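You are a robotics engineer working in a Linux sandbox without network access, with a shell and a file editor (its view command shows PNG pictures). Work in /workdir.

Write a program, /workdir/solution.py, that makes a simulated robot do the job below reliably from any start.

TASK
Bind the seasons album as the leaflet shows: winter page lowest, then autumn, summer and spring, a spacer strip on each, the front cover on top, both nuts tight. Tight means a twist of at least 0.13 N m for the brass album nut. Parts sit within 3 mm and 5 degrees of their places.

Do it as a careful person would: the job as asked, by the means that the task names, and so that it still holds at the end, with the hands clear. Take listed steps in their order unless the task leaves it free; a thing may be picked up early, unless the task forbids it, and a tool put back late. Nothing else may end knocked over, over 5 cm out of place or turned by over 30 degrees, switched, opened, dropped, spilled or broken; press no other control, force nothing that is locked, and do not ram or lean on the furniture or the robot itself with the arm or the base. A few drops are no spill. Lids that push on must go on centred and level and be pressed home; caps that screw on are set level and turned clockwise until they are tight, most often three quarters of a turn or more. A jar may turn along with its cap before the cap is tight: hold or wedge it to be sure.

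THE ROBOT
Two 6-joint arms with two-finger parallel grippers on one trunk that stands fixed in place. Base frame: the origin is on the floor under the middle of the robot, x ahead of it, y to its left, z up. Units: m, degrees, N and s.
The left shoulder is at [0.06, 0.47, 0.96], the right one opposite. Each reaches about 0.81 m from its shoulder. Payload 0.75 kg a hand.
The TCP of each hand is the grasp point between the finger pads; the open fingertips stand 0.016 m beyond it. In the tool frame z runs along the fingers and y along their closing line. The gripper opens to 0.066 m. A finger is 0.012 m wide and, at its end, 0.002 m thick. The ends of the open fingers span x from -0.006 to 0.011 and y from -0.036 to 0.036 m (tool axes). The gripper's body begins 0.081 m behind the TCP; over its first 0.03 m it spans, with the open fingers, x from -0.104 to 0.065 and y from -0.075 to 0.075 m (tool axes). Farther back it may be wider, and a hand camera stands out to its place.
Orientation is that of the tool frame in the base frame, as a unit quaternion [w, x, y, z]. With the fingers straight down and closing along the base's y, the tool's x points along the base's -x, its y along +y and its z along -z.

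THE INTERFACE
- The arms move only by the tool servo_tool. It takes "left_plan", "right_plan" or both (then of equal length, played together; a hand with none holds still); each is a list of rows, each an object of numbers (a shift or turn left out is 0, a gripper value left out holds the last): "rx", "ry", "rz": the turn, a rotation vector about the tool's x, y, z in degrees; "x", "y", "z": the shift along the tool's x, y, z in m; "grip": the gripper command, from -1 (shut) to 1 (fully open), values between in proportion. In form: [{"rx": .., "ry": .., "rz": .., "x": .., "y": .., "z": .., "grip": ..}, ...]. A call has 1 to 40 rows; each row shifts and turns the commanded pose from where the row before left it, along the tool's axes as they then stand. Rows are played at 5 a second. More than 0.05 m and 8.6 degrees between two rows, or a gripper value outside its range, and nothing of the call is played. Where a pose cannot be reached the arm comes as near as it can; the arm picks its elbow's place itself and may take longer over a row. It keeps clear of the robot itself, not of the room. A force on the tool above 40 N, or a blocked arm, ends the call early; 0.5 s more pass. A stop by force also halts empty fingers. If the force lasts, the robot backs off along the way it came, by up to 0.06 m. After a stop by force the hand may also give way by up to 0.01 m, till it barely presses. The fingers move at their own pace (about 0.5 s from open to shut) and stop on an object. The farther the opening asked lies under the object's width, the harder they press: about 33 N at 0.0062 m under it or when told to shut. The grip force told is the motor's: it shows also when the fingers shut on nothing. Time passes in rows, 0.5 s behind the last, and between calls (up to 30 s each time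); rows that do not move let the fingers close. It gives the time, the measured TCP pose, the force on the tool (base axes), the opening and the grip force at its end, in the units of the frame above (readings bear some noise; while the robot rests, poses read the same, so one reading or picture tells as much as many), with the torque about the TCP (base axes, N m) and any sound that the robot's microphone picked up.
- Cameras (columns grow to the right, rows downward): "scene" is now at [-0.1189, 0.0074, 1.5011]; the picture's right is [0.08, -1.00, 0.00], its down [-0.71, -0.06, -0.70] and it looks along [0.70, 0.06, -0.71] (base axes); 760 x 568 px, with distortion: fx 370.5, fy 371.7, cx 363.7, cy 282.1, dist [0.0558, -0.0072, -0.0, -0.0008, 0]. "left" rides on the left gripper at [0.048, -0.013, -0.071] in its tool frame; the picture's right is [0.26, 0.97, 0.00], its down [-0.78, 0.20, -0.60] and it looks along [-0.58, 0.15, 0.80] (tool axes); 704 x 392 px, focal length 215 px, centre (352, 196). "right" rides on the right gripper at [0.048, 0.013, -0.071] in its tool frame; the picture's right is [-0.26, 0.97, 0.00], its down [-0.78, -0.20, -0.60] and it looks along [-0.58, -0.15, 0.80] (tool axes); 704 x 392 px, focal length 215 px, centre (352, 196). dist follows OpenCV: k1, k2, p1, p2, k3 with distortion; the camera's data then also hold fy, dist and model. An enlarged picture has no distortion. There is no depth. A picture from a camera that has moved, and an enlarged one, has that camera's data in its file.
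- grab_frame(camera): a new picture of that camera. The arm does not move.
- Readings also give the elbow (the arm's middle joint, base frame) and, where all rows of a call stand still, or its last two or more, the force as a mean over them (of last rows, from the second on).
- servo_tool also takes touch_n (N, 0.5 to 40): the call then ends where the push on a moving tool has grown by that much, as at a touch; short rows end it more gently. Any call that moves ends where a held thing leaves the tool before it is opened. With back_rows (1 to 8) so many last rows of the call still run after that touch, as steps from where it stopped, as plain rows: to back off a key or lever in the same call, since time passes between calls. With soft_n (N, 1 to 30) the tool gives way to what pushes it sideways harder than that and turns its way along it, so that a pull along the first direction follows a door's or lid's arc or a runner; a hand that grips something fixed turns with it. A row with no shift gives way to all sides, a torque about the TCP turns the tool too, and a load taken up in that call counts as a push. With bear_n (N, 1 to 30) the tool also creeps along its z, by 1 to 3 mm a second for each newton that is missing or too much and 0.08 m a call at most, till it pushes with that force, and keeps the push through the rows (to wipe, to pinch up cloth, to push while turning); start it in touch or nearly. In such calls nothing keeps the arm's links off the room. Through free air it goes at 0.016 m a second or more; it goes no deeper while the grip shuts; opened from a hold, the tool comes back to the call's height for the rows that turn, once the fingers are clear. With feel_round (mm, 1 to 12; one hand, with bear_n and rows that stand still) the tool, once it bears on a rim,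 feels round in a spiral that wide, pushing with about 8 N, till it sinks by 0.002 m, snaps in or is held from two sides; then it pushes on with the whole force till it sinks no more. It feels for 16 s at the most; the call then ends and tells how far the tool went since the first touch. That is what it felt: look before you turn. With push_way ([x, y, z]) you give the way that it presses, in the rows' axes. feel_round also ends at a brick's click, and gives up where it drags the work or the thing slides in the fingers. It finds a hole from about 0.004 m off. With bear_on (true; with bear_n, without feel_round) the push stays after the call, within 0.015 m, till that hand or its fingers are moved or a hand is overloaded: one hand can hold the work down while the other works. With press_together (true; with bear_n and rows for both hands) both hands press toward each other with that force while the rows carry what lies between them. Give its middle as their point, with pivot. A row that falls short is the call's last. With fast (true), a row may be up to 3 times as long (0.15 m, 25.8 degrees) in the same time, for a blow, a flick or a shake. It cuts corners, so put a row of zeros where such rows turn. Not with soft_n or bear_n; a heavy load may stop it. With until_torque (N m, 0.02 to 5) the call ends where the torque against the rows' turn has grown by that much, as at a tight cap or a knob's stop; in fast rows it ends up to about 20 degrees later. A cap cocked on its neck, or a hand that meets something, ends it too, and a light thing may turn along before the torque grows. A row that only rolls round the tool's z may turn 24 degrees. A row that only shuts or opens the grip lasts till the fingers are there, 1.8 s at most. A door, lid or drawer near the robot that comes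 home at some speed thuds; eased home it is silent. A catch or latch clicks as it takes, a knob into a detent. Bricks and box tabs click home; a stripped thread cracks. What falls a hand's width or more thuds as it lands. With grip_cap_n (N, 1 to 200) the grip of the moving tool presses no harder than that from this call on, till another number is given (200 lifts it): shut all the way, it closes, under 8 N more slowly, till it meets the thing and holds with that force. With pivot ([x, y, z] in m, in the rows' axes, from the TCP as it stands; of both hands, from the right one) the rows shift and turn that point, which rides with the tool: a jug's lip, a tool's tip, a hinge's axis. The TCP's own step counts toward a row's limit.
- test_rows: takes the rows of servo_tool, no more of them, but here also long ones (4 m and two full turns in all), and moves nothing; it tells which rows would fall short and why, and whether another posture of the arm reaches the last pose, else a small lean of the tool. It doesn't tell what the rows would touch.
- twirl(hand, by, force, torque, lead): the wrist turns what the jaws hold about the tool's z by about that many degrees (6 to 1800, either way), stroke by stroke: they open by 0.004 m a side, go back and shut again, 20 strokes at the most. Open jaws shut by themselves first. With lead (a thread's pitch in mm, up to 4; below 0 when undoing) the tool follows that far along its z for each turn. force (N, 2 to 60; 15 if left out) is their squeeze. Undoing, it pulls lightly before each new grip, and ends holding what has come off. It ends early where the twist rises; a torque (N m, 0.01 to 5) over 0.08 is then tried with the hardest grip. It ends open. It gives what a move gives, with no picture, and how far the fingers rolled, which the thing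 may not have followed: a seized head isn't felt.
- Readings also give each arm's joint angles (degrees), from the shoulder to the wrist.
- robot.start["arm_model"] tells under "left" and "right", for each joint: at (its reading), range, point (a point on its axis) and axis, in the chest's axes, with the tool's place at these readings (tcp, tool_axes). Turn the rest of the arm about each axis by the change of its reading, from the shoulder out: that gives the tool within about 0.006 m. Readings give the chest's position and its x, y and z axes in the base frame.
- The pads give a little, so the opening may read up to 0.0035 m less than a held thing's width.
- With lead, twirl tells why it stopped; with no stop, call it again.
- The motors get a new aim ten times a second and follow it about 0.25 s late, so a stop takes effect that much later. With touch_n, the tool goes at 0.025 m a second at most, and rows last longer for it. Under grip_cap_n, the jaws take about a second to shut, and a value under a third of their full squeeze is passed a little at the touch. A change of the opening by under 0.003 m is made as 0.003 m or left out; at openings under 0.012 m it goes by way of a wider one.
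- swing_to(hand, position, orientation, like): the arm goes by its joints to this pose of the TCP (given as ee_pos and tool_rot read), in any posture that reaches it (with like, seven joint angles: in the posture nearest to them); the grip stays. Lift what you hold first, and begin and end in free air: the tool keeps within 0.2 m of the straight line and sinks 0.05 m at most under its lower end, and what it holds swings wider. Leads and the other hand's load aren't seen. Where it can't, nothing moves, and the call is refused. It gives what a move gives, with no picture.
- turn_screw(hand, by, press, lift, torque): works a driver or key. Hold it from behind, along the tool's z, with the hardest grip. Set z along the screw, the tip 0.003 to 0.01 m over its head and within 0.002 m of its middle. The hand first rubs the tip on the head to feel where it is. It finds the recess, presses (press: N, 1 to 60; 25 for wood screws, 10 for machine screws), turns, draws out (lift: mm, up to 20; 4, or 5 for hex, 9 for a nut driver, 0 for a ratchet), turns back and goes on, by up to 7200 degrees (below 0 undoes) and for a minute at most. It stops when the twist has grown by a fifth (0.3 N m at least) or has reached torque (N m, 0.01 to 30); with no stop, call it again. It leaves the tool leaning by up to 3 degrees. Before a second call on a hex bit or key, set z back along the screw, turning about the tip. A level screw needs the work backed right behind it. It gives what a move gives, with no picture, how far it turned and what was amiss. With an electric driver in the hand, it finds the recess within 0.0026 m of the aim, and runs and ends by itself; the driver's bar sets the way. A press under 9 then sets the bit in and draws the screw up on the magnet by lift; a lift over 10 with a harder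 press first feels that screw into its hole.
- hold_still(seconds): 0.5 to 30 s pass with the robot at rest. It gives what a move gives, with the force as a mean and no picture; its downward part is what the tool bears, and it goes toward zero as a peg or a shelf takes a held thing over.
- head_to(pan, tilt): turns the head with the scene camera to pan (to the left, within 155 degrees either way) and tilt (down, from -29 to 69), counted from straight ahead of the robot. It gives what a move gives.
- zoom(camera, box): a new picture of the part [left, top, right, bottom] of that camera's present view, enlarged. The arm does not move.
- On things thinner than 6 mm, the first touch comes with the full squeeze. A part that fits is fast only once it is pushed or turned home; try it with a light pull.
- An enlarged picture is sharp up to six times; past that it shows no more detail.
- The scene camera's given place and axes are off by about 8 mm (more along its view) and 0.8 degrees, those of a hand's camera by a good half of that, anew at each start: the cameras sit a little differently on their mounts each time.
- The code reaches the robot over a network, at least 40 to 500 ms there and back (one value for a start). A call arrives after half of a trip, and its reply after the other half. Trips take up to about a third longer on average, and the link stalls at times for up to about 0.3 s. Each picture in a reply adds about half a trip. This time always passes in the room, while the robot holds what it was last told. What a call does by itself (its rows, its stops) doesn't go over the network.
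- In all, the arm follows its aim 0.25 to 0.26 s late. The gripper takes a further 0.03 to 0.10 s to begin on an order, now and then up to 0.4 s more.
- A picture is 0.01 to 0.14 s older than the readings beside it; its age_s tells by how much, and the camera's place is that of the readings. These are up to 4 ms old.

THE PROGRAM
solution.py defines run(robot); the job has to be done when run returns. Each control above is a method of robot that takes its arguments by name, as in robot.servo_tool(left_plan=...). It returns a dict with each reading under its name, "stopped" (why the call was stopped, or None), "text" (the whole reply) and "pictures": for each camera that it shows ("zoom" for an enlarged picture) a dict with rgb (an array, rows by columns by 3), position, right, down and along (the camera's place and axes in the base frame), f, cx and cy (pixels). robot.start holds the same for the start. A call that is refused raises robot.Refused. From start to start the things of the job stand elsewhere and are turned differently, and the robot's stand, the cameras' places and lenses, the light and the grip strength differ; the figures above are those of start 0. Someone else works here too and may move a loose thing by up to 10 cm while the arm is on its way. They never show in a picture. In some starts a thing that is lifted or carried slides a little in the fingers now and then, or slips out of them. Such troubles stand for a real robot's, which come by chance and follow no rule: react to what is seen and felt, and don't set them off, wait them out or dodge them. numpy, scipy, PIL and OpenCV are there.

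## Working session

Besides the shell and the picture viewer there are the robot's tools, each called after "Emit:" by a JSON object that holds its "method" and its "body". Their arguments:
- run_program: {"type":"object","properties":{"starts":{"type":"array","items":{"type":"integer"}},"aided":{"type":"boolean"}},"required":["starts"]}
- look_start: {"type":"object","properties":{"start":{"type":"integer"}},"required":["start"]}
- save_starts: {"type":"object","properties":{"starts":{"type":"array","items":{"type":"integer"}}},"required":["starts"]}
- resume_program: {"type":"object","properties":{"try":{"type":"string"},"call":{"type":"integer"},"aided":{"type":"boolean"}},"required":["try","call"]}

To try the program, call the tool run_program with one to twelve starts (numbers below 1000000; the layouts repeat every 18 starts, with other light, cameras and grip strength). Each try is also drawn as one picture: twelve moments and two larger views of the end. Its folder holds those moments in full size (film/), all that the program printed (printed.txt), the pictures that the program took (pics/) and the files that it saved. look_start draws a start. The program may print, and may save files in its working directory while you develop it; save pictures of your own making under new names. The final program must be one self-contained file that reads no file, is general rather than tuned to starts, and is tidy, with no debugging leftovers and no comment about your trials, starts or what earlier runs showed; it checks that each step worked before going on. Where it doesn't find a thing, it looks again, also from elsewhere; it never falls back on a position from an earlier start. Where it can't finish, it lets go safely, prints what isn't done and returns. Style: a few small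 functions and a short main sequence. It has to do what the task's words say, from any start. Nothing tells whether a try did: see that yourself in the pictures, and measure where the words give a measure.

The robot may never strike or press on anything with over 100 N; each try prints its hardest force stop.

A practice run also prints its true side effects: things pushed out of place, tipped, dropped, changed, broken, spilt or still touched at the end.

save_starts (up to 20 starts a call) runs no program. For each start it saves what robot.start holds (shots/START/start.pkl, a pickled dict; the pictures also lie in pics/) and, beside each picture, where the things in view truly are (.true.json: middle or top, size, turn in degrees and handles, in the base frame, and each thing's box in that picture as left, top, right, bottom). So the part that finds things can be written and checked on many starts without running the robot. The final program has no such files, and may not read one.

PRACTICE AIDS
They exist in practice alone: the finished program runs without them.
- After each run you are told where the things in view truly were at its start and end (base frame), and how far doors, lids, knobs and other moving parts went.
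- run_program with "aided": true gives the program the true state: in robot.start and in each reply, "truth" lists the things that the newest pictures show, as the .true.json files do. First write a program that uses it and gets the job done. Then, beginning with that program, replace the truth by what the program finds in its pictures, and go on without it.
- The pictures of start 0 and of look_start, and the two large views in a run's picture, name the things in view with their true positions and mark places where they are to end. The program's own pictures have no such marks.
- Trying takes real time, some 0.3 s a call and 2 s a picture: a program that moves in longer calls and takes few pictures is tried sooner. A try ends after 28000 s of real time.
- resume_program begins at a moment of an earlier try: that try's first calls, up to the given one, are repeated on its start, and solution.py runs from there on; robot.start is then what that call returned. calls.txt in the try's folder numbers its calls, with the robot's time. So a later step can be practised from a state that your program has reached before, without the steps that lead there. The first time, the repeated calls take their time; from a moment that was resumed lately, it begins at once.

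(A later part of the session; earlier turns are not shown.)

```bash
cd /workdir; python3 -c "
import json,pickle
for i in range(18):
    d=json.load(open(f'shots/{i}/pics/000_scene.true.json'))
    s=pickle.load(open(f'shots/{i}/start.pkl','rb'))
    print('---',i, s['left_ee_pos'], s['right_ee_pos'], s['chest position'], s['head pan, tilt'], s['pictures']['scene']['position'], s['pictures']['scene']['f'], s['pictures']['left']['f'])
    for t in sorted(d['things'],key=lambda t:t['name']):
        print('  %-20s'%t['name'],t['centre'],t['size'],t['yaw'],t['tilt'],t['foot_top_z'])
"
```

```text
--- 0 [0.3631, 0.2071, 1.0178] [0.343, -0.0778, 1.0272] [0.0001, -0.0, 0.9601] [4.8, 45.4] [-0.1189  0.0074  1.5011] 370.5 215.2
  album back cover     [0.606, 0.05, 0.782] [0.136, 0.096, 0.066] -90.0 0 [0.749, 0.815]
  album board          [0.546, 0.05, 0.748] [0.82, 0.235, 0.017] -90.0 0 [0.74, 0.757]
  album front cover    [0.477, 0.161, 0.763] [0.136, 0.096, 0.014] 97.0 5 [0.749, 0.776]
  autumn page          [0.606, 0.22, 0.763] [0.13, 0.09, 0.012] -90.0 0 [0.757, 0.769]
  brass album nut      [0.504, -0.24, 0.754] [0.022, 0.022, 0.01] -90.0 0 [0.749, 0.759]
  brass album nut      [0.492, -0.288, 0.754] [0.022, 0.022, 0.01] 77.0 0 [0.749, 0.759]
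  spacer strip         [0.606, -0.085, 0.753] [0.018, 0.09, 0.009] -90.0 0 [0.749, 0.758]
  spacer strip         [0.606, -0.14, 0.753] [0.018, 0.09, 0.009] -90.0 0 [0.749, 0.758]
  spacer strip         [0.606, -0.195, 0.753] [0.018, 0.09, 0.009] -90.0 0 [0.749, 0.758]
  spacer strip         [0.606, -0.25, 0.753] [0.018, 0.09, 0.009] -90.0 0 [0.749, 0.758]
  spring page          [0.494, -0.12, 0.763] [0.13, 0.09, 0.012] -90.0 0 [0.757, 0.769]
  summer page          [0.606, 0.385, 0.763] [0.13, 0.09, 0.012] -90.0 0 [0.757, 0.769]
  winter page          [0.494, 0.385, 0.763] [0.13, 0.09, 0.012] -90.0 0 [0.757, 0.769]
--- 1 [0.4763, 0.3407, 0.9867] [0.3369, -0.104, 1.0447] [-0.0001, 0.0, 0.9599] [-1.1, 63.2] [-1.3930e-01 -1.2000e-03  1.4766e+00] 299.3 215.2
  album back cover     [0.506, 0.0, 0.782] [0.136, 0.096, 0.066] -90.0 0 [0.749, 0.815]
  album board          [0.446, 0.0, 0.748] [0.82, 0.235, 0.017] -90.0 0 [0.74, 0.757]
  album front cover    [0.394, 0.17, 0.764] [0.136, 0.096, 0.014] -90.0 0 [0.757, 0.771]
  album leaflet        [0.674, 0.06, 0.876] [0.42, 0.193, 0.265] -90.0 0 [0.743, 1.008]
  autumn page          [0.506, 0.17, 0.763] [0.13, 0.09, 0.012] -90.0 0 [0.757, 0.769]
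  brass album nut      [0.404, -0.29, 0.754] [0.022, 0.022, 0.01] -90.0 0 [0.749, 0.759]
  brass album nut      [0.404, -0.35, 0.754] [0.022, 0.022, 0.01] -90.0 0 [0.749, 0.759]
  ink pad              [0.67, 0.42, 0.748] [0.11, 0.144, 0.016] -90.0 0 [0.74, 0.756]
  note card            [0.617, 0.57, 0.741] [0.127, 0.076, 0.001] -90.0 0 [0.74, 0.741]
  spacer strip         [0.506, -0.135, 0.753] [0.018, 0.09, 0.009] -90.0 0 [0.749, 0.758]
  spacer strip         [0.506, -0.19, 0.753] [0.018, 0.09, 0.009] -90.0 0 [0.749, 0.758]
  spacer strip         [0.506, -0.245, 0.753] [0.018, 0.09, 0.009] -90.0 0 [0.749, 0.758]
  spacer strip         [0.506, -0.3, 0.753] [0.018, 0.09, 0.009] -90.0 0 [0.749, 0.758]
  spring page          [0.394, -0.17, 0.763] [0.13, 0.09, 0.012] -90.0 0 [0.757, 0.769]
  summer page          [0.506, 0.335, 0.763] [0.13, 0.09, 0.012] -90.0 0 [0.757, 0.769]
  winter page          [0.394, 0.335, 0.763] [0.13, 0.09, 0.012] -90.0 0 [0.757, 0.769]
--- 2 [0.3913, 0.3001, 1.0786] [0.3387, -0.0976, 1.0016] [-0.0001, -0.0001, 0.9597] [-2.3, 57.4] [-0.1319 -0.003   1.4838] 385.7 215.2
  album back cover     [0.456, 0.0, 0.782] [0.136, 0.096, 0.066] -90.0 0 [0.749, 0.815]
  album board          [0.396, 0.0, 0.748] [0.82, 0.235, 0.017] -90.0 0 [0.74, 0.757]
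  album front cover    [0.344, 0.17, 0.764] [0.136, 0.096, 0.014] -90.0 0 [0.757, 0.771]
  album leaflet        [0.624, 0.06, 0.876] [0.42, 0.193, 0.265] -90.0 0 [0.743, 1.008]
  autumn page          [0.456, 0.17, 0.763] [0.13, 0.09, 0.012] -90.0 0 [0.757, 0.769]
  brass album nut      [0.354, -0.29, 0.754] [0.022, 0.022, 0.01] -90.0 0 [0.749, 0.759]
  brass album nut      [0.354, -0.35, 0.754] [0.022, 0.022, 0.01] -90.0 0 [0.749, 0.759]
  craft mat            [0.62, 0.02, 0.741] [0.3, 0.2, 0.003] -90.0 0 [0.74, 0.743]
  spacer strip         [0.456, -0.135, 0.753] [0.018, 0.09, 0.009] -90.0 0 [0.749, 0.758]
  spacer strip         [0.456, -0.19, 0.753] [0.018, 0.09, 0.009] -90.0 0 [0.749, 0.758]
  spacer strip         [0.456, -0.245, 0.753] [0.018, 0.09, 0.009] -90.0 0 [0.749, 0.758]
  spacer strip         [0.447, -0.319, 0.753] [0.018, 0.09, 0.009] -45.0 0 [0.749, 0.758]
  spring page          [0.344, -0.17, 0.763] [0.13, 0.09, 0.012] -90.0 0 [0.757, 0.769]
  summer page          [0.456, 0.335, 0.763] [0.13, 0.09, 0.012] -90.0 0 [0.757, 0.769]
  winter page          [0.344, 0.335, 0.763] [0.13, 0.09, 0.012] -90.0 0 [0.757, 0.769]
  word stamp           [0.57, -0.23, 0.777] [0.064, 0.036, 0.074] -90.0 0 [0.74, 0.814]
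--- 3 [0.3927, 0.2331, 1.0228] [0.3214, -0.1468, 1.0438] [0.0001, 0.0, 0.9601] [1.6, 47.5] [-0.1208  0.0025  1.4978] 355.6 215.2
  album back cover     [0.506, -0.05, 0.782] [0.136, 0.096, 0.066] -90.0 0 [0.749, 0.815]
  album board          [0.446, -0.05, 0.748] [0.82, 0.235, 0.017] -90.0 0 [0.74, 0.757]
  album front cover    [0.394, 0.12, 0.764] [0.136, 0.096, 0.014] -90.0 0 [0.757, 0.771]
  album leaflet        [0.674, 0.01, 0.876] [0.42, 0.193, 0.265] -90.0 0 [0.743, 1.008]
  autumn page          [0.506, 0.12, 0.763] [0.13, 0.09, 0.012] -90.0 0 [0.757, 0.769]
  brass album nut      [0.404, -0.34, 0.754] [0.022, 0.022, 0.01] -90.0 0 [0.749, 0.759]
  brass album nut      [0.404, -0.4, 0.754] [0.022, 0.022, 0.01] -90.0 0 [0.749, 0.759]
  ink pad              [0.67, 0.37, 0.748] [0.11, 0.144, 0.016] -90.0 0 [0.74, 0.756]
  spacer strip         [0.506, -0.185, 0.753] [0.018, 0.09, 0.009] -90.0 0 [0.749, 0.758]
  spacer strip         [0.506, -0.24, 0.753] [0.018, 0.09, 0.009] -90.0 0 [0.749, 0.758]
  spacer strip         [0.506, -0.295, 0.753] [0.018, 0.09, 0.009] -90.0 0 [0.749, 0.758]
  spacer strip         [0.506, -0.35, 0.753] [0.018, 0.09, 0.009] -90.0 0 [0.749, 0.758]
  spring page          [0.394, -0.22, 0.763] [0.13, 0.09, 0.012] -90.0 0 [0.757, 0.769]
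  summer page          [0.506, 0.285, 0.763] [0.13, 0.09, 0.012] -90.0 0 [0.757, 0.769]
  winter page          [0.394, 0.285, 0.763] [0.13, 0.09, 0.012] -90.0 0 [0.757, 0.769]
  word stamp           [0.62, -0.28, 0.777] [0.064, 0.036, 0.074] -90.0 0 [0.74, 0.814]
--- 4 [0.3878, 0.1535, 0.9556] [0.2612, -0.125, 1.0694] [-0.0001, 0.0001, 0.96] [7.0, 54.7] [-0.1291  0.0097  1.4875] 305.0 215.2
  album back cover     [0.556, -0.05, 0.782] [0.136, 0.096, 0.066] -90.0 0 [0.749, 0.815]
  album board          [0.496, -0.05, 0.748] [0.82, 0.235, 0.017] -90.0 0 [0.74, 0.757]
  album front cover    [0.444, 0.12, 0.764] [0.136, 0.096, 0.014] -90.0 0 [0.757, 0.771]
  album leaflet        [0.724, 0.01, 0.876] [0.42, 0.193, 0.265] -90.0 0 [0.743, 1.008]
  autumn page          [0.556, 0.12, 0.763] [0.13, 0.09, 0.012] -90.0 0 [0.757, 0.769]
  brass album nut      [0.436, -0.344, 0.754] [0.022, 0.022, 0.01] 14.0 0 [0.749, 0.759]
  brass album nut      [0.454, -0.4, 0.754] [0.022, 0.022, 0.01] -90.0 0 [0.749, 0.759]
  craft mat            [0.72, -0.03, 0.741] [0.3, 0.2, 0.003] -90.0 0 [0.74, 0.743]
  ink pad              [0.72, 0.37, 0.748] [0.11, 0.144, 0.016] -90.0 0 [0.74, 0.756]
  spacer strip         [0.556, -0.185, 0.753] [0.018, 0.09, 0.009] -90.0 0 [0.749, 0.758]
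  spacer strip         [0.556, -0.24, 0.753] [0.018, 0.09, 0.009] -90.0 0 [0.749, 0.758]
  spacer strip         [0.556, -0.295, 0.753] [0.018, 0.09, 0.009] -90.0 0 [0.749, 0.758]
  spacer strip         [0.556, -0.35, 0.753] [0.018, 0.09, 0.009] -90.0 0 [0.749, 0.758]
  spring page          [0.444, -0.22, 0.763] [0.13, 0.09, 0.012] -90.0 0 [0.757, 0.769]
  summer page          [0.556, 0.285, 0.763] [0.13, 0.09, 0.012] -90.0 0 [0.757, 0.769]
  winter page          [0.444, 0.285, 0.763] [0.13, 0.09, 0.012] -90.0 0 [0.757, 0.769]
--- 5 [0.4098, 0.4403, 1.0284] [0.3503, -0.0067, 0.9533] [0.0001, -0.0001, 0.96] [7.5, 58.7] [-0.1341  0.0096  1.4821] 317.5 215.2
  album back cover     [0.506, 0.15, 0.782] [0.136, 0.096, 0.066] -90.0 0 [0.749, 0.815]
  album board          [0.446, 0.15, 0.748] [0.82, 0.235, 0.017] -90.0 0 [0.74, 0.757]
  album front cover    [0.394, 0.32, 0.764] [0.136, 0.096, 0.014] -90.0 0 [0.757, 0.771]
  autumn page          [0.506, 0.32, 0.763] [0.13, 0.09, 0.012] -90.0 0 [0.757, 0.769]
  brass album nut      [0.404, -0.14, 0.754] [0.022, 0.022, 0.01] -90.0 0 [0.749, 0.759]
  brass album nut      [0.407, -0.177, 0.754] [0.022, 0.022, 0.01] -90.0 0 [0.749, 0.759]
  ink pad              [0.67, 0.57, 0.748] [0.11, 0.144, 0.016] -90.0 0 [0.74, 0.756]
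  spacer strip         [0.506, 0.015, 0.753] [0.018, 0.09, 0.009] -90.0 0 [0.749, 0.758]
  spacer strip         [0.506, -0.04, 0.753] [0.018, 0.09, 0.009] -90.0 0 [0.749, 0.758]
  spacer strip         [0.506, -0.095, 0.753] [0.018, 0.09, 0.009] -90.0 0 [0.749, 0.758]
  spacer strip         [0.506, -0.15, 0.753] [0.018, 0.09, 0.009] -90.0 0 [0.749, 0.758]
  spring page          [0.394, -0.02, 0.763] [0.13, 0.09, 0.012] -90.0 0 [0.757, 0.769]
  summer page          [0.506, 0.485, 0.763] [0.13, 0.09, 0.012] -90.0 0 [0.757, 0.769]
  winter page          [0.394, 0.485, 0.763] [0.13, 0.09, 0.012] -90.0 0 [0.757, 0.769]
  word stamp           [0.62, -0.08, 0.777] [0.064, 0.036, 0.074] -90.0 0 [0.74, 0.814]
  word stamp           [0.62, -0.18, 0.777] [0.064, 0.036, 0.074] -90.0 0 [0.74, 0.814]
--- 6 [0.3622, 0.2085, 1.0517] [0.3358, -0.106, 1.0235] [0.0001, 0.0001, 0.9601] [-9.8, 52.6] [-0.1272 -0.0138  1.4903] 394.5 215.2
  album back cover     [0.456, -0.05, 0.782] [0.136, 0.096, 0.066] -90.0 0 [0.749, 0.815]
  album board          [0.396, -0.05, 0.748] [0.82, 0.235, 0.017] -90.0 0 [0.74, 0.757]
  album front cover    [0.344, 0.12, 0.764] [0.136, 0.096, 0.014] -90.0 0 [0.757, 0.771]
  album leaflet        [0.624, 0.01, 0.876] [0.42, 0.193, 0.265] -90.0 0 [0.743, 1.008]
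  autumn page          [0.456, 0.12, 0.763] [0.13, 0.09, 0.012] -90.0 0 [0.757, 0.769]
  brass album nut      [0.354, -0.34, 0.754] [0.022, 0.022, 0.01] -90.0 0 [0.749, 0.759]
  brass album nut      [0.354, -0.4, 0.754] [0.022, 0.022, 0.01] -90.0 0 [0.749, 0.759]
  craft mat            [0.62, -0.03, 0.741] [0.3, 0.2, 0.003] -90.0 0 [0.74, 0.743]
  spacer strip         [0.456, -0.185, 0.753] [0.018, 0.09, 0.009] -90.0 0 [0.749, 0.758]
  spacer strip         [0.456, -0.24, 0.753] [0.018, 0.09, 0.009] -90.0 0 [0.749, 0.758]
  spacer strip         [0.456, -0.295, 0.753] [0.018, 0.09, 0.009] -90.0 0 [0.749, 0.758]
  spacer strip         [0.456, -0.35, 0.753] [0.018, 0.09, 0.009] -90.0 0 [0.749, 0.758]
  spring page          [0.344, -0.22, 0.763] [0.13, 0.09, 0.012] -90.0 0 [0.757, 0.769]
  summer page          [0.456, 0.285, 0.763] [0.13, 0.09, 0.012] -90.0 0 [0.757, 0.769]
  winter page          [0.344, 0.285, 0.763] [0.13, 0.09, 0.012] -90.0 0 [0.757, 0.769]
  word stamp           [0.57, -0.28, 0.777] [0.064, 0.036, 0.074] -90.0 0 [0.74, 0.814]
--- 7 [0.4102, 0.3349, 1.061] [0.3486, -0.0449, 0.9981] [-0.0, -0.0001, 0.9602] [2.7, 61.7] [-0.1375  0.0033  1.4783] 365.8 215.2
  album back cover     [0.456, 0.05, 0.782] [0.136, 0.096, 0.066] -90.0 0 [0.749, 0.815]
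  album board          [0.396, 0.05, 0.748] [0.82, 0.235, 0.017] -90.0 0 [0.74, 0.757]
  album front cover    [0.344, 0.22, 0.764] [0.136, 0.096, 0.014] -90.0 0 [0.757, 0.771]
  album leaflet        [0.624, 0.11, 0.876] [0.42, 0.193, 0.265] -90.0 0 [0.743, 1.008]
  autumn page          [0.456, 0.22, 0.763] [0.13, 0.09, 0.012] -90.0 0 [0.757, 0.769]
  brass album nut      [0.354, -0.24, 0.754] [0.022, 0.022, 0.01] -90.0 0 [0.749, 0.759]
  brass album nut      [0.354, -0.3, 0.754] [0.022, 0.022, 0.01] -90.0 0 [0.749, 0.759]
  craft mat            [0.62, 0.07, 0.741] [0.3, 0.2, 0.003] -90.0 0 [0.74, 0.743]
  spacer strip         [0.456, -0.085, 0.753] [0.018, 0.09, 0.009] -90.0 0 [0.749, 0.758]
  spacer strip         [0.456, -0.131, 0.753] [0.018, 0.09, 0.009] -94.0 0 [0.749, 0.758]
  spacer strip         [0.456, -0.195, 0.753] [0.018, 0.09, 0.009] -90.0 0 [0.749, 0.758]
  spacer strip         [0.456, -0.25, 0.753] [0.018, 0.09, 0.009] -90.0 0 [0.749, 0.758]
  spring page          [0.344, -0.12, 0.763] [0.13, 0.09, 0.012] -90.0 0 [0.757, 0.769]
  summer page          [0.456, 0.385, 0.763] [0.13, 0.09, 0.012] -90.0 0 [0.757, 0.769]
  winter page          [0.344, 0.385, 0.763] [0.13, 0.09, 0.012] -90.0 0 [0.757, 0.769]
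  word stamp           [0.57, -0.18, 0.777] [0.064, 0.036, 0.074] -90.0 0 [0.74, 0.814]
--- 8 [0.3117, 0.1685, 1.0615] [0.3482, -0.0478, 1.0] [-0.0, 0.0001, 0.9602] [2.4, 61.5] [-0.1371  0.003   1.4786] 287.8 215.2
  album back cover     [0.456, 0.0, 0.782] [0.136, 0.096, 0.066] -90.0 0 [0.749, 0.815]
  album board          [0.396, 0.0, 0.748] [0.82, 0.235, 0.017] -90.0 0 [0.74, 0.757]
  album front cover    [0.344, 0.17, 0.764] [0.136, 0.096, 0.014] -90.0 0 [0.757, 0.771]
  album leaflet        [0.624, 0.06, 0.876] [0.42, 0.193, 0.265] -90.0 0 [0.743, 1.008]
  autumn page          [0.456, 0.17, 0.763] [0.13, 0.09, 0.012] -90.0 0 [0.757, 0.769]
  brass album nut      [0.354, -0.29, 0.754] [0.022, 0.022, 0.01] -90.0 0 [0.749, 0.759]
  brass album nut      [0.354, -0.35, 0.754] [0.022, 0.022, 0.01] -90.0 0 [0.749, 0.759]
  craft mat            [0.62, 0.02, 0.741] [0.3, 0.2, 0.003] -90.0 0 [0.74, 0.743]
  spacer strip         [0.456, -0.135, 0.753] [0.018, 0.09, 0.009] -90.0 0 [0.749, 0.758]
  spacer strip         [0.456, -0.19, 0.753] [0.018, 0.09, 0.009] -90.0 0 [0.749, 0.758]
  spacer strip         [0.456, -0.245, 0.753] [0.018, 0.09, 0.009] -90.0 0 [0.749, 0.758]
  spacer strip         [0.456, -0.3, 0.753] [0.018, 0.09, 0.009] -90.0 0 [0.749, 0.758]
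  spring page          [0.344, -0.17, 0.763] [0.13, 0.09, 0.012] -90.0 0 [0.757, 0.769]
  summer page          [0.456, 0.335, 0.763] [0.13, 0.09, 0.012] -90.0 0 [0.757, 0.769]
  winter page          [0.344, 0.335, 0.763] [0.13, 0.09, 0.012] -90.0 0 [0.757, 0.769]
  word stamp           [0.57, -0.23, 0.777] [0.064, 0.036, 0.074] -90.0 0 [0.74, 0.814]
--- 9 [0.3273, 0.3345, 1.0529] [0.3504, -0.0168, 0.9536] [0.0001, 0.0, 0.9599] [24.9, 50.9] [-0.1319  0.0349  1.4929] 278.2 215.2
  album back cover     [0.506, 0.1, 0.782] [0.136, 0.096, 0.066] -90.0 0 [0.749, 0.815]
  album board          [0.446, 0.1, 0.748] [0.82, 0.235, 0.017] -90.0 0 [0.74, 0.757]
  album front cover    [0.394, 0.27, 0.764] [0.136, 0.096, 0.014] -90.0 0 [0.757, 0.771]
  album leaflet        [0.674, 0.16, 0.876] [0.42, 0.193, 0.265] -90.0 0 [0.743, 1.008]
  autumn page          [0.506, 0.27, 0.763] [0.13, 0.09, 0.012] -90.0 0 [0.757, 0.769]
  brass album nut      [0.404, -0.19, 0.754] [0.022, 0.022, 0.01] -90.0 0 [0.749, 0.759]
  brass album nut      [0.42, -0.242, 0.754] [0.022, 0.022, 0.01] -95.0 0 [0.749, 0.759]
  spacer strip         [0.506, -0.035, 0.753] [0.018, 0.09, 0.009] -90.0 0 [0.749, 0.758]
  spacer strip         [0.506, -0.09, 0.753] [0.018, 0.09, 0.009] -90.0 0 [0.749, 0.758]
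  spacer strip         [0.506, -0.145, 0.753] [0.018, 0.09, 0.009] -90.0 0 [0.749, 0.758]
  spacer strip         [0.512, -0.216, 0.753] [0.018, 0.09, 0.009] -82.0 0 [0.749, 0.758]
  spring page          [0.394, -0.07, 0.763] [0.13, 0.09, 0.012] -90.0 0 [0.757, 0.769]
  summer page          [0.506, 0.435, 0.763] [0.13, 0.09, 0.012] -90.0 0 [0.757, 0.769]
  winter page          [0.394, 0.435, 0.763] [0.13, 0.09, 0.012] -90.0 0 [0.757, 0.769]
  word stamp           [0.62, -0.13, 0.777] [0.064, 0.036, 0.074] -90.0 0 [0.74, 0.814]
  word stamp           [0.62, -0.23, 0.777] [0.064, 0.036, 0.074] -90.0 0 [0.74, 0.814]
--- 10 [0.3158, 0.1594, 1.0481] [0.3303, -0.1245, 1.0362] [0.0, 0.0001, 0.9598] [-2.5, 62.5] [-0.1386 -0.003   1.4774] 342.9 215.2
  album back cover     [0.406, -0.05, 0.782] [0.136, 0.096, 0.066] -90.0 0 [0.749, 0.815]
  album board          [0.346, -0.05, 0.748] [0.82, 0.235, 0.017] -90.0 0 [0.74, 0.757]
  album front cover    [0.294, 0.12, 0.764] [0.136, 0.096, 0.014] -90.0 0 [0.757, 0.771]
  album leaflet        [0.574, 0.01, 0.876] [0.42, 0.193, 0.265] -90.0 0 [0.743, 1.008]
  autumn page          [0.406, 0.12, 0.763] [0.13, 0.09, 0.012] -90.0 0 [0.757, 0.769]
  brass album nut      [0.304, -0.34, 0.754] [0.022, 0.022, 0.01] -90.0 0 [0.749, 0.759]
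  brass album nut      [0.304, -0.4, 0.754] [0.022, 0.022, 0.01] -90.0 0 [0.749, 0.759]
  craft mat            [0.57, -0.03, 0.741] [0.3, 0.2, 0.003] -90.0 0 [0.74, 0.743]
  spacer strip         [0.406, -0.185, 0.753] [0.018, 0.09, 0.009] -90.0 0 [0.749, 0.758]
  spacer strip         [0.406, -0.24, 0.753] [0.018, 0.09, 0.009] -90.0 0 [0.749, 0.758]
  spacer strip         [0.406, -0.295, 0.753] [0.018, 0.09, 0.009] -90.0 0 [0.749, 0.758]
  spacer strip         [0.406, -0.35, 0.753] [0.018, 0.09, 0.009] -90.0 0 [0.749, 0.758]
  spring page          [0.294, -0.22, 0.763] [0.13, 0.09, 0.012] -90.0 0 [0.757, 0.769]
  summer page          [0.406, 0.285, 0.763] [0.13, 0.09, 0.012] -90.0 0 [0.757, 0.769]
  winter page          [0.294, 0.285, 0.763] [0.13, 0.09, 0.012] -90.0 0 [0.757, 0.769]
  word stamp           [0.52, -0.28, 0.777] [0.064, 0.036, 0.074] -90.0 0 [0.74, 0.814]
--- 11 [0.3049, 0.1804, 1.0756] [0.3354, -0.1078, 1.0076] [-0.0002, -0.0001, 0.9598] [-7.3, 41.5] [-0.1159 -0.0117  1.5072] 321.2 215.2
  album back cover     [0.556, -0.05, 0.782] [0.136, 0.096, 0.066] -90.0 0 [0.749, 0.815]
  album board          [0.496, -0.05, 0.748] [0.82, 0.235, 0.017] -90.0 0 [0.74, 0.757]
  album front cover    [0.444, 0.12, 0.764] [0.136, 0.096, 0.014] -90.0 0 [0.757, 0.771]
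  album leaflet        [0.724, 0.01, 0.876] [0.42, 0.193, 0.265] -90.0 0 [0.743, 1.008]
  autumn page          [0.556, 0.12, 0.763] [0.13, 0.09, 0.012] -90.0 0 [0.757, 0.769]
  brass album nut      [0.454, -0.34, 0.754] [0.022, 0.022, 0.01] -90.0 0 [0.749, 0.759]
  brass album nut      [0.454, -0.4, 0.754] [0.022, 0.022, 0.01] -90.0 0 [0.749, 0.759]
  spacer strip         [0.556, -0.185, 0.753] [0.018, 0.09, 0.009] -90.0 0 [0.749, 0.758]
  spacer strip         [0.556, -0.24, 0.753] [0.018, 0.09, 0.009] -90.0 0 [0.749, 0.758]
  spacer strip         [0.556, -0.295, 0.753] [0.018, 0.09, 0.009] -90.0 0 [0.749, 0.758]
  spacer strip         [0.556, -0.35, 0.753] [0.018, 0.09, 0.009] -90.0 0 [0.749, 0.758]
  spring page          [0.444, -0.22, 0.763] [0.13, 0.09, 0.012] -90.0 0 [0.757, 0.769]
  summer page          [0.556, 0.285, 0.763] [0.13, 0.09, 0.012] -90.0 0 [0.757, 0.769]
  winter page          [0.444, 0.285, 0.763] [0.13, 0.09, 0.012] -90.0 0 [0.757, 0.769]
  word stamp           [0.67, -0.28, 0.777] [0.064, 0.036, 0.074] -90.0 0 [0.74, 0.814]
--- 12 [0.3486, 0.232, 1.0793] [0.3504, -0.0209, 0.9539] [0.0001, -0.0, 0.9599] [10.3, 61.0] [-0.1376  0.0126  1.4792] 334.6 215.2
  album back cover     [0.506, 0.05, 0.782] [0.136, 0.096, 0.066] -90.0 0 [0.749, 0.815]
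  album board          [0.446, 0.05, 0.748] [0.82, 0.235, 0.017] -90.0 0 [0.74, 0.757]
  album front cover    [0.394, 0.22, 0.764] [0.136, 0.096, 0.014] -90.0 0 [0.757, 0.771]
  album leaflet        [0.674, 0.11, 0.876] [0.42, 0.193, 0.265] -90.0 0 [0.743, 1.008]
  autumn page          [0.506, 0.22, 0.763] [0.13, 0.09, 0.012] -90.0 0 [0.757, 0.769]
  brass album nut      [0.406, -0.229, 0.754] [0.022, 0.022, 0.01] -26.0 0 [0.749, 0.759]
  brass album nut      [0.404, -0.3, 0.754] [0.022, 0.022, 0.01] -90.0 0 [0.749, 0.759]
  craft mat            [0.67, 0.07, 0.741] [0.3, 0.2, 0.003] -90.0 0 [0.74, 0.743]
  spacer strip         [0.506, -0.085, 0.753] [0.018, 0.09, 0.009] -90.0 0 [0.749, 0.758]
  spacer strip         [0.506, -0.14, 0.753] [0.018, 0.09, 0.009] -90.0 0 [0.749, 0.758]
  spacer strip         [0.506, -0.195, 0.753] [0.018, 0.09, 0.009] -90.0 0 [0.749, 0.758]
  spacer strip         [0.506, -0.25, 0.753] [0.018, 0.09, 0.009] -90.0 0 [0.749, 0.758]
  spring page          [0.394, -0.12, 0.763] [0.13, 0.09, 0.012] -90.0 0 [0.757, 0.769]
  summer page          [0.506, 0.385, 0.763] [0.13, 0.09, 0.012] -90.0 0 [0.757, 0.769]
  winter page          [0.394, 0.385, 0.763] [0.13, 0.09, 0.012] -90.0 0 [0.757, 0.769]
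  word stamp           [0.62, -0.18, 0.777] [0.064, 0.036, 0.074] -90.0 0 [0.74, 0.814]
--- 13 [0.4278, 0.3917, 1.0728] [0.2875, 0.0027, 1.0407] [-0.0001, -0.0001, 0.96] [9.0, 57.3] [-0.1326  0.0118  1.484 ] 313.2 215.2
  album back cover     [0.556, 0.1, 0.782] [0.136, 0.096, 0.066] -90.0 0 [0.749, 0.815]
  album board          [0.496, 0.1, 0.748] [0.82, 0.235, 0.017] -90.0 0 [0.74, 0.757]
  album front cover    [0.428, 0.286, 0.764] [0.136, 0.096, 0.014] 92.0 0 [0.757, 0.771]
  album leaflet        [0.724, 0.16, 0.876] [0.42, 0.193, 0.265] -90.0 0 [0.743, 1.008]
  autumn page          [0.556, 0.27, 0.763] [0.13, 0.09, 0.012] -90.0 0 [0.757, 0.769]
  brass album nut      [0.454, -0.19, 0.754] [0.022, 0.022, 0.01] -90.0 0 [0.749, 0.759]
  brass album nut      [0.441, -0.268, 0.754] [0.022, 0.022, 0.01] 159.0 0 [0.749, 0.759]
  ink pad              [0.72, 0.52, 0.748] [0.11, 0.144, 0.016] -90.0 0 [0.74, 0.756]
  spacer strip         [0.556, -0.035, 0.753] [0.018, 0.09, 0.009] -90.0 0 [0.749, 0.758]
  spacer strip         [0.556, -0.09, 0.753] [0.018, 0.09, 0.009] -90.0 0 [0.749, 0.758]
  spacer strip         [0.556, -0.145, 0.753] [0.018, 0.09, 0.009] -90.0 0 [0.749, 0.758]
  spacer strip         [0.556, -0.2, 0.753] [0.018, 0.09, 0.009] -90.0 0 [0.749, 0.758]
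  spring page          [0.444, -0.07, 0.763] [0.13, 0.09, 0.012] -90.0 0 [0.757, 0.769]
  summer page          [0.556, 0.435, 0.763] [0.13, 0.09, 0.012] -90.0 0 [0.757, 0.769]
  winter page          [0.444, 0.435, 0.763] [0.13, 0.09, 0.012] -90.0 0 [0.757, 0.769]
--- 14 [0.3331, 0.292, 1.0687] [0.3506, 0.0024, 0.9531] [-0.0, 0.0001, 0.96] [15.8, 40.9] [-0.1181  0.0251  1.5082] 394.6 215.2
  album back cover     [0.556, 0.1, 0.782] [0.136, 0.096, 0.066] -90.0 0 [0.749, 0.815]
  album board          [0.496, 0.1, 0.748] [0.82, 0.235, 0.017] -90.0 0 [0.74, 0.757]
  album front cover    [0.444, 0.27, 0.764] [0.136, 0.096, 0.014] -90.0 0 [0.757, 0.771]
  album leaflet        [0.724, 0.16, 0.876] [0.42, 0.193, 0.265] -90.0 0 [0.743, 1.008]
  autumn page          [0.556, 0.27, 0.763] [0.13, 0.09, 0.012] -90.0 0 [0.757, 0.769]
  brass album nut      [0.461, -0.166, 0.754] [0.022, 0.022, 0.01] -50.0 0 [0.749, 0.759]
  brass album nut      [0.465, -0.209, 0.754] [0.022, 0.022, 0.01] 50.0 0 [0.749, 0.759]
  spacer strip         [0.556, -0.035, 0.753] [0.018, 0.09, 0.009] -90.0 0 [0.749, 0.758]
  spacer strip         [0.556, -0.09, 0.753] [0.018, 0.09, 0.009] -90.0 0 [0.749, 0.758]
  spacer strip         [0.556, -0.145, 0.753] [0.018, 0.09, 0.009] -90.0 0 [0.749, 0.758]
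  spacer strip         [0.54, -0.189, 0.753] [0.018, 0.09, 0.009] 92.0 0 [0.749, 0.758]
  spring page          [0.444, -0.07, 0.763] [0.13, 0.09, 0.012] -90.0 0 [0.757, 0.769]
  summer page          [0.556, 0.435, 0.763] [0.13, 0.09, 0.012] -90.0 0 [0.757, 0.769]
  winter page          [0.444, 0.435, 0.763] [0.13, 0.09, 0.012] -90.0 0 [0.757, 0.769]
  word stamp           [0.67, -0.13, 0.777] [0.064, 0.036, 0.074] -90.0 0 [0.74, 0.814]
  word stamp           [0.67, -0.23, 0.777] [0.064, 0.036, 0.074] -90.0 0 [0.74, 0.814]
--- 15 [0.3633, 0.2071, 1.0349] [0.3419, -0.0842, 0.9962] [-0.0001, 0.0001, 0.9599] [9.8, 57.8] [-0.1334  0.0127  1.4833] 362.0 215.2
  album back cover     [0.506, 0.0, 0.782] [0.136, 0.096, 0.066] -90.0 0 [0.749, 0.815]
  album board          [0.446, 0.0, 0.748] [0.82, 0.235, 0.017] -90.0 0 [0.74, 0.757]
  album front cover    [0.38, 0.139, 0.763] [0.136, 0.096, 0.014] -1.0 9 [0.749, 0.778]
  album leaflet        [0.674, 0.06, 0.876] [0.42, 0.193, 0.265] -90.0 0 [0.743, 1.008]
  autumn page          [0.506, 0.17, 0.763] [0.13, 0.09, 0.012] -90.0 0 [0.757, 0.769]
  brass album nut      [0.404, -0.29, 0.754] [0.022, 0.022, 0.01] -90.0 0 [0.749, 0.759]
  brass album nut      [0.404, -0.35, 0.754] [0.022, 0.022, 0.01] -90.0 0 [0.749, 0.759]
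  craft mat            [0.67, 0.02, 0.741] [0.3, 0.2, 0.003] -90.0 0 [0.74, 0.743]
  spacer strip         [0.506, -0.135, 0.753] [0.018, 0.09, 0.009] -90.0 0 [0.749, 0.758]
  spacer strip         [0.506, -0.19, 0.753] [0.018, 0.09, 0.009] -90.0 0 [0.749, 0.758]
  spacer strip         [0.506, -0.245, 0.753] [0.018, 0.09, 0.009] -90.0 0 [0.749, 0.758]
  spacer strip         [0.506, -0.3, 0.753] [0.018, 0.09, 0.009] -90.0 0 [0.749, 0.758]
  spring page          [0.394, -0.17, 0.763] [0.13, 0.09, 0.012] -90.0 0 [0.757, 0.769]
  summer page          [0.506, 0.335, 0.763] [0.13, 0.09, 0.012] -90.0 0 [0.757, 0.769]
  winter page          [0.394, 0.335, 0.763] [0.13, 0.09, 0.012] -90.0 0 [0.757, 0.769]
  word stamp           [0.62, -0.23, 0.777] [0.064, 0.036, 0.074] -90.0 0 [0.74, 0.814]
--- 16 [0.3582, 0.2157, 0.9888] [0.2771, -0.0795, 1.0538] [-0.0, 0.0001, 0.96] [5.5, 54.5] [-0.1286  0.0075  1.4878] 357.1 215.2
  album back cover     [0.506, 0.0, 0.782] [0.136, 0.096, 0.066] -90.0 0 [0.749, 0.815]
  album board          [0.446, 0.0, 0.748] [0.82, 0.235, 0.017] -90.0 0 [0.74, 0.757]
  album front cover    [0.394, 0.17, 0.764] [0.136, 0.096, 0.014] -90.0 0 [0.757, 0.771]
  album leaflet        [0.674, 0.06, 0.876] [0.42, 0.193, 0.265] -90.0 0 [0.743, 1.008]
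  autumn page          [0.506, 0.17, 0.763] [0.13, 0.09, 0.012] -90.0 0 [0.757, 0.769]
  brass album nut      [0.404, -0.29, 0.754] [0.022, 0.022, 0.01] -90.0 0 [0.749, 0.759]
  brass album nut      [0.422, -0.327, 0.754] [0.022, 0.022, 0.01] 168.0 0 [0.749, 0.759]
  craft mat            [0.67, 0.02, 0.741] [0.3, 0.2, 0.003] -90.0 0 [0.74, 0.743]
  ink pad              [0.67, 0.42, 0.748] [0.11, 0.144, 0.016] -90.0 0 [0.74, 0.756]
  spacer strip         [0.506, -0.135, 0.753] [0.018, 0.09, 0.009] -90.0 0 [0.749, 0.758]
  spacer strip         [0.506, -0.19, 0.753] [0.018, 0.09, 0.009] -90.0 0 [0.749, 0.758]
  spacer strip         [0.506, -0.245, 0.753] [0.018, 0.09, 0.009] -90.0 0 [0.749, 0.758]
  spacer strip         [0.506, -0.3, 0.753] [0.018, 0.09, 0.009] -90.0 0 [0.749, 0.758]
  spring page          [0.394, -0.17, 0.763] [0.13, 0.09, 0.012] -90.0 0 [0.757, 0.769]
  summer page          [0.506, 0.335, 0.763] [0.13, 0.09, 0.012] -90.0 0 [0.757, 0.769]
  winter page          [0.394, 0.335, 0.763] [0.13, 0.09, 0.012] -90.0 0 [0.757, 0.769]
--- 17 [0.4041, 0.3539, 1.0833] [0.286, -0.0263, 1.04] [0.0001, -0.0, 0.9599] [-2.1, 54.3] [-0.128  -0.0029  1.4881] 278.6 215.2
  album back cover     [0.506, 0.1, 0.782] [0.136, 0.096, 0.066] -90.0 0 [0.749, 0.815]
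  album board          [0.446, 0.1, 0.748] [0.82, 0.235, 0.017] -90.0 0 [0.74, 0.757]
  album front cover    [0.394, 0.27, 0.764] [0.136, 0.096, 0.014] -90.0 0 [0.757, 0.771]
  album leaflet        [0.674, 0.16, 0.876] [0.42, 0.193, 0.265] -90.0 0 [0.743, 1.008]
  autumn page          [0.506, 0.27, 0.763] [0.13, 0.09, 0.012] -90.0 0 [0.757, 0.769]
  brass album nut      [0.404, -0.19, 0.754] [0.022, 0.022, 0.01] -90.0 0 [0.749, 0.759]
  brass album nut      [0.392, -0.259, 0.754] [0.022, 0.022, 0.01] -179.0 0 [0.749, 0.759]
  spacer strip         [0.506, -0.035, 0.753] [0.018, 0.09, 0.009] -90.0 0 [0.749, 0.758]
  spacer strip         [0.506, -0.09, 0.753] [0.018, 0.09, 0.009] -90.0 0 [0.749, 0.758]
  spacer strip         [0.506, -0.145, 0.753] [0.018, 0.09, 0.009] -90.0 0 [0.749, 0.758]
  spacer strip         [0.506, -0.2, 0.753] [0.018, 0.09, 0.009] -90.0 0 [0.749, 0.758]
  spring page          [0.394, -0.07, 0.763] [0.13, 0.09, 0.012] -90.0 0 [0.757, 0.769]
  summer page          [0.506, 0.435, 0.763] [0.13, 0.09, 0.012] -90.0 0 [0.757, 0.769]
  winter page          [0.394, 0.435, 0.763] [0.13, 0.09, 0.012] -90.0 0 [0.757, 0.769]
  word stamp           [0.62, -0.13, 0.777] [0.064, 0.036, 0.074] -90.0 0 [0.74, 0.814]
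```

```bash
cd /workdir; mkdir -p v; python3 -c "
from PIL import Image
W=Image.new('RGB',(3*640,3*400))
for i in range(9):
    im=Image.open(f'shots/{i}/pics/000_scene.png').crop((150,120,630,420)).resize((640,400),Image.LANCZOS)
    W.paste(im,((i%3)*640,(i//3)*400))
W.save('v/a.png')
W=Image.new('RGB',(3*640,3*400))
for i in range(9):
    im=Image.open(f'shots/{i+9}/pics/000_scene.png').crop((150,120,630,420)).resize((640,400),Image.LANCZOS)
    W.paste(im,((i%3)*640,(i//3)*400))
W.save('v/b.png')
"
```

```text
(no output)
```

View /workdir/v/a.png

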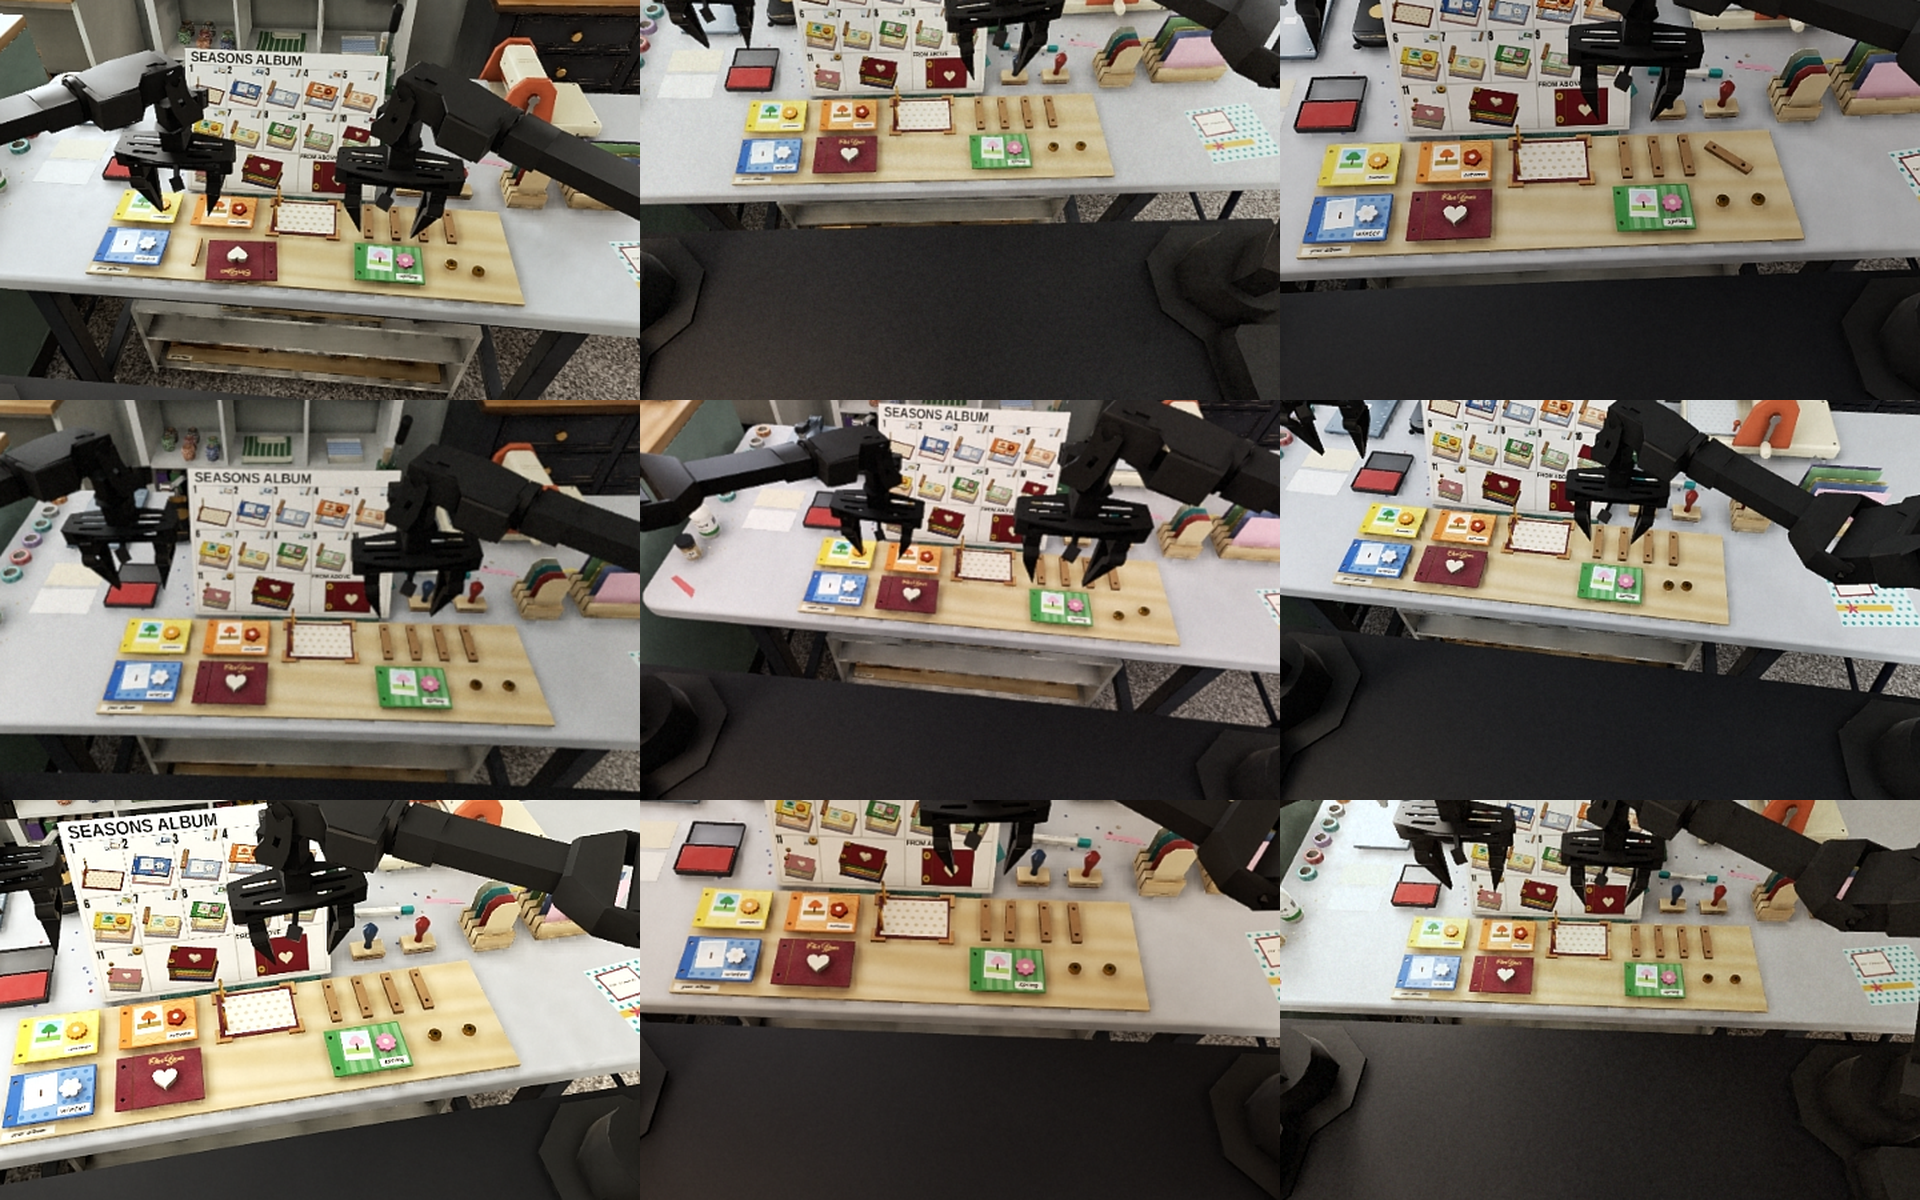

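View /workdir/v/b.png

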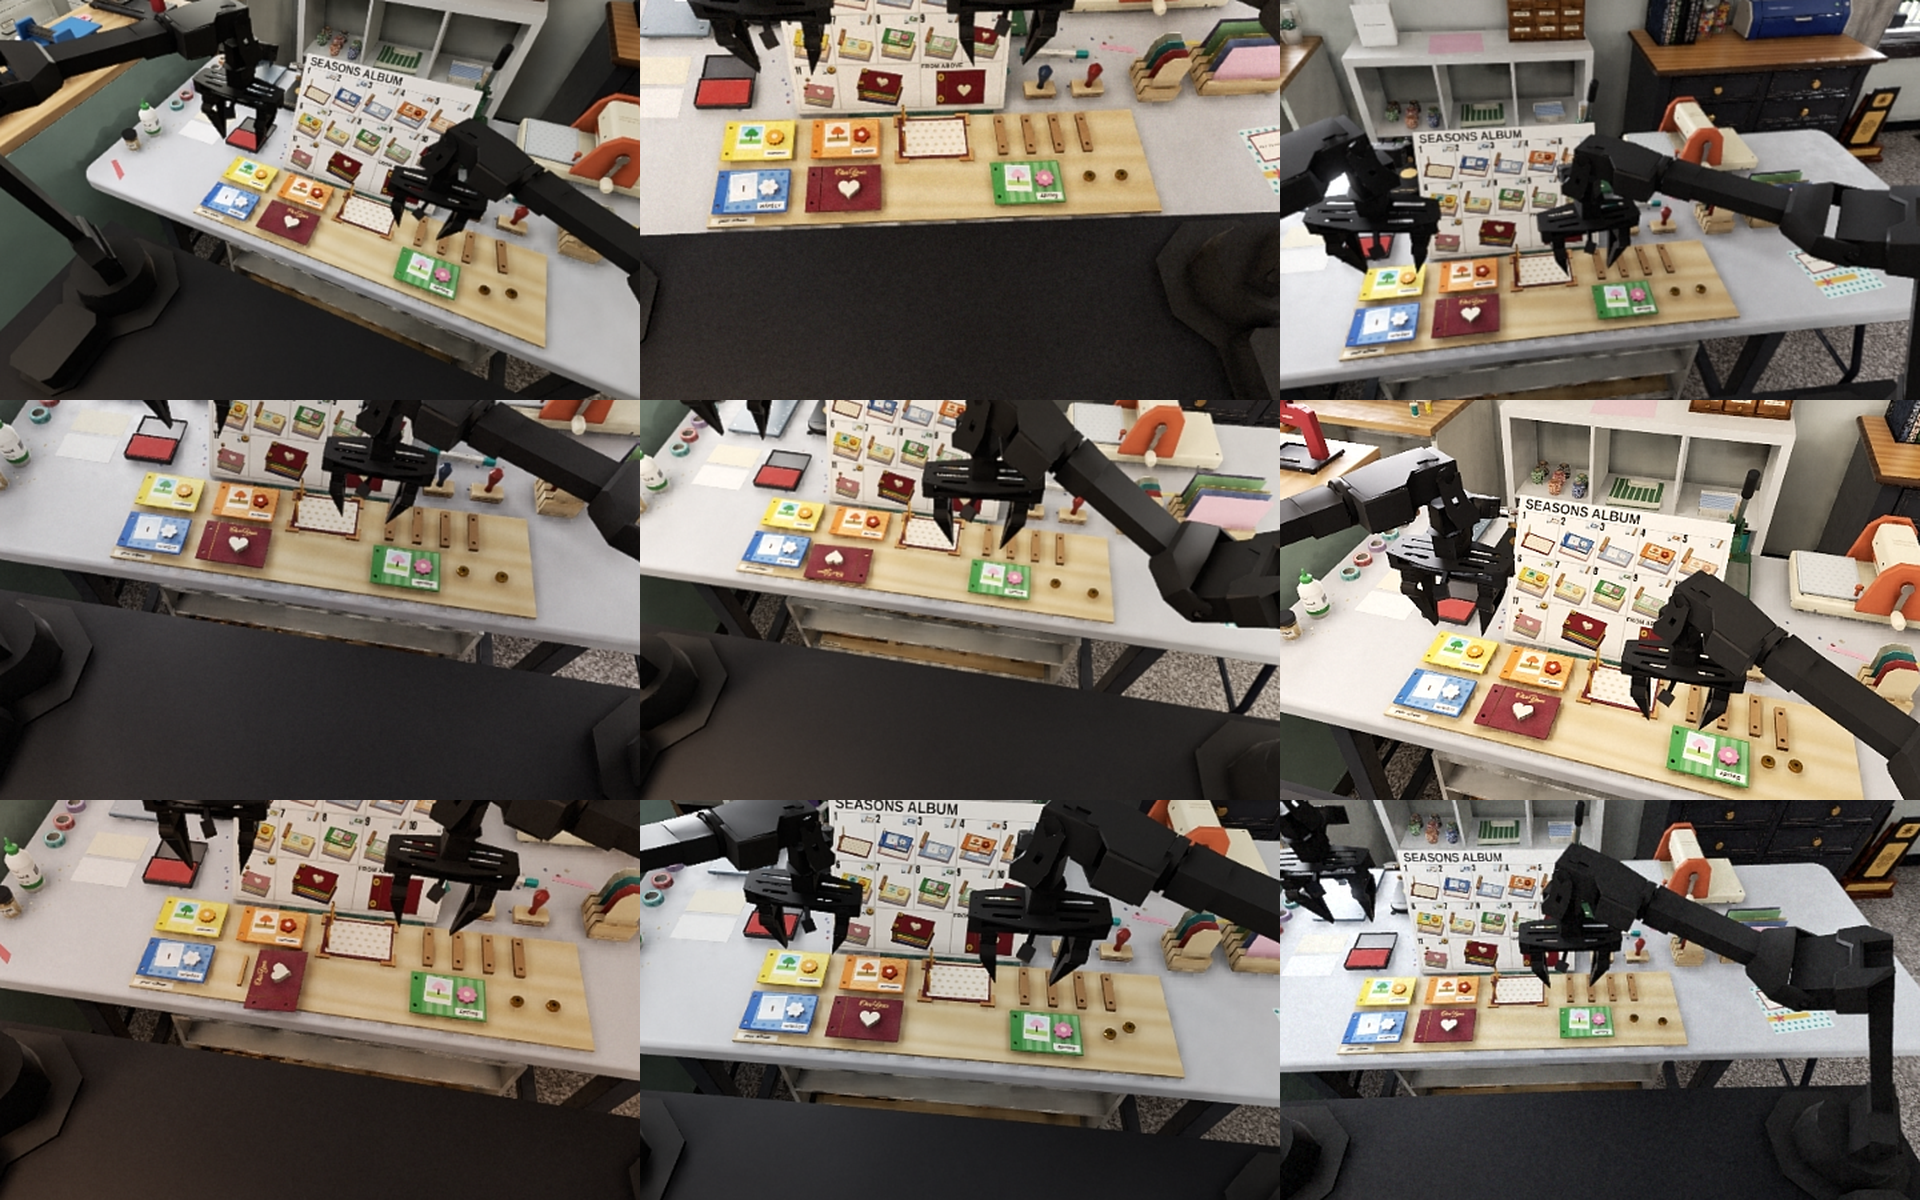

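```bash
cd /workdir; cat > solution.py <<'EOF'
import numpy as np, cv2
from scipy.spatial.transform import Rotation as Rot

def run(robot):
    s = robot.start
    print([m for m in dir(robot) if not m.startswith('_')])
    r = robot.swing_to(hand="left", position=[0.3,0.5,1.05], orientation=[0,0,1,0])
    print(r["text"])
    r = robot.swing_to(hand="right", position=[0.3,-0.5,1.05], orientation=[0,0,1,0])
    print(r["text"])
    r = robot.grab_frame(camera="scene")
    print(r.keys(), r["text"])
    for box in ([280,60,480,210],[300,130,420,220],[310,160,410,235],[220,150,330,235],[410,150,530,240]):
        r = robot.zoom(camera="scene", box=box)
        p = r["pictures"]["zoom"]
        print({a:(b if a!='rgb' else b.shape) for a,b in p.items()})
EOF
```

```text
(no output)
```

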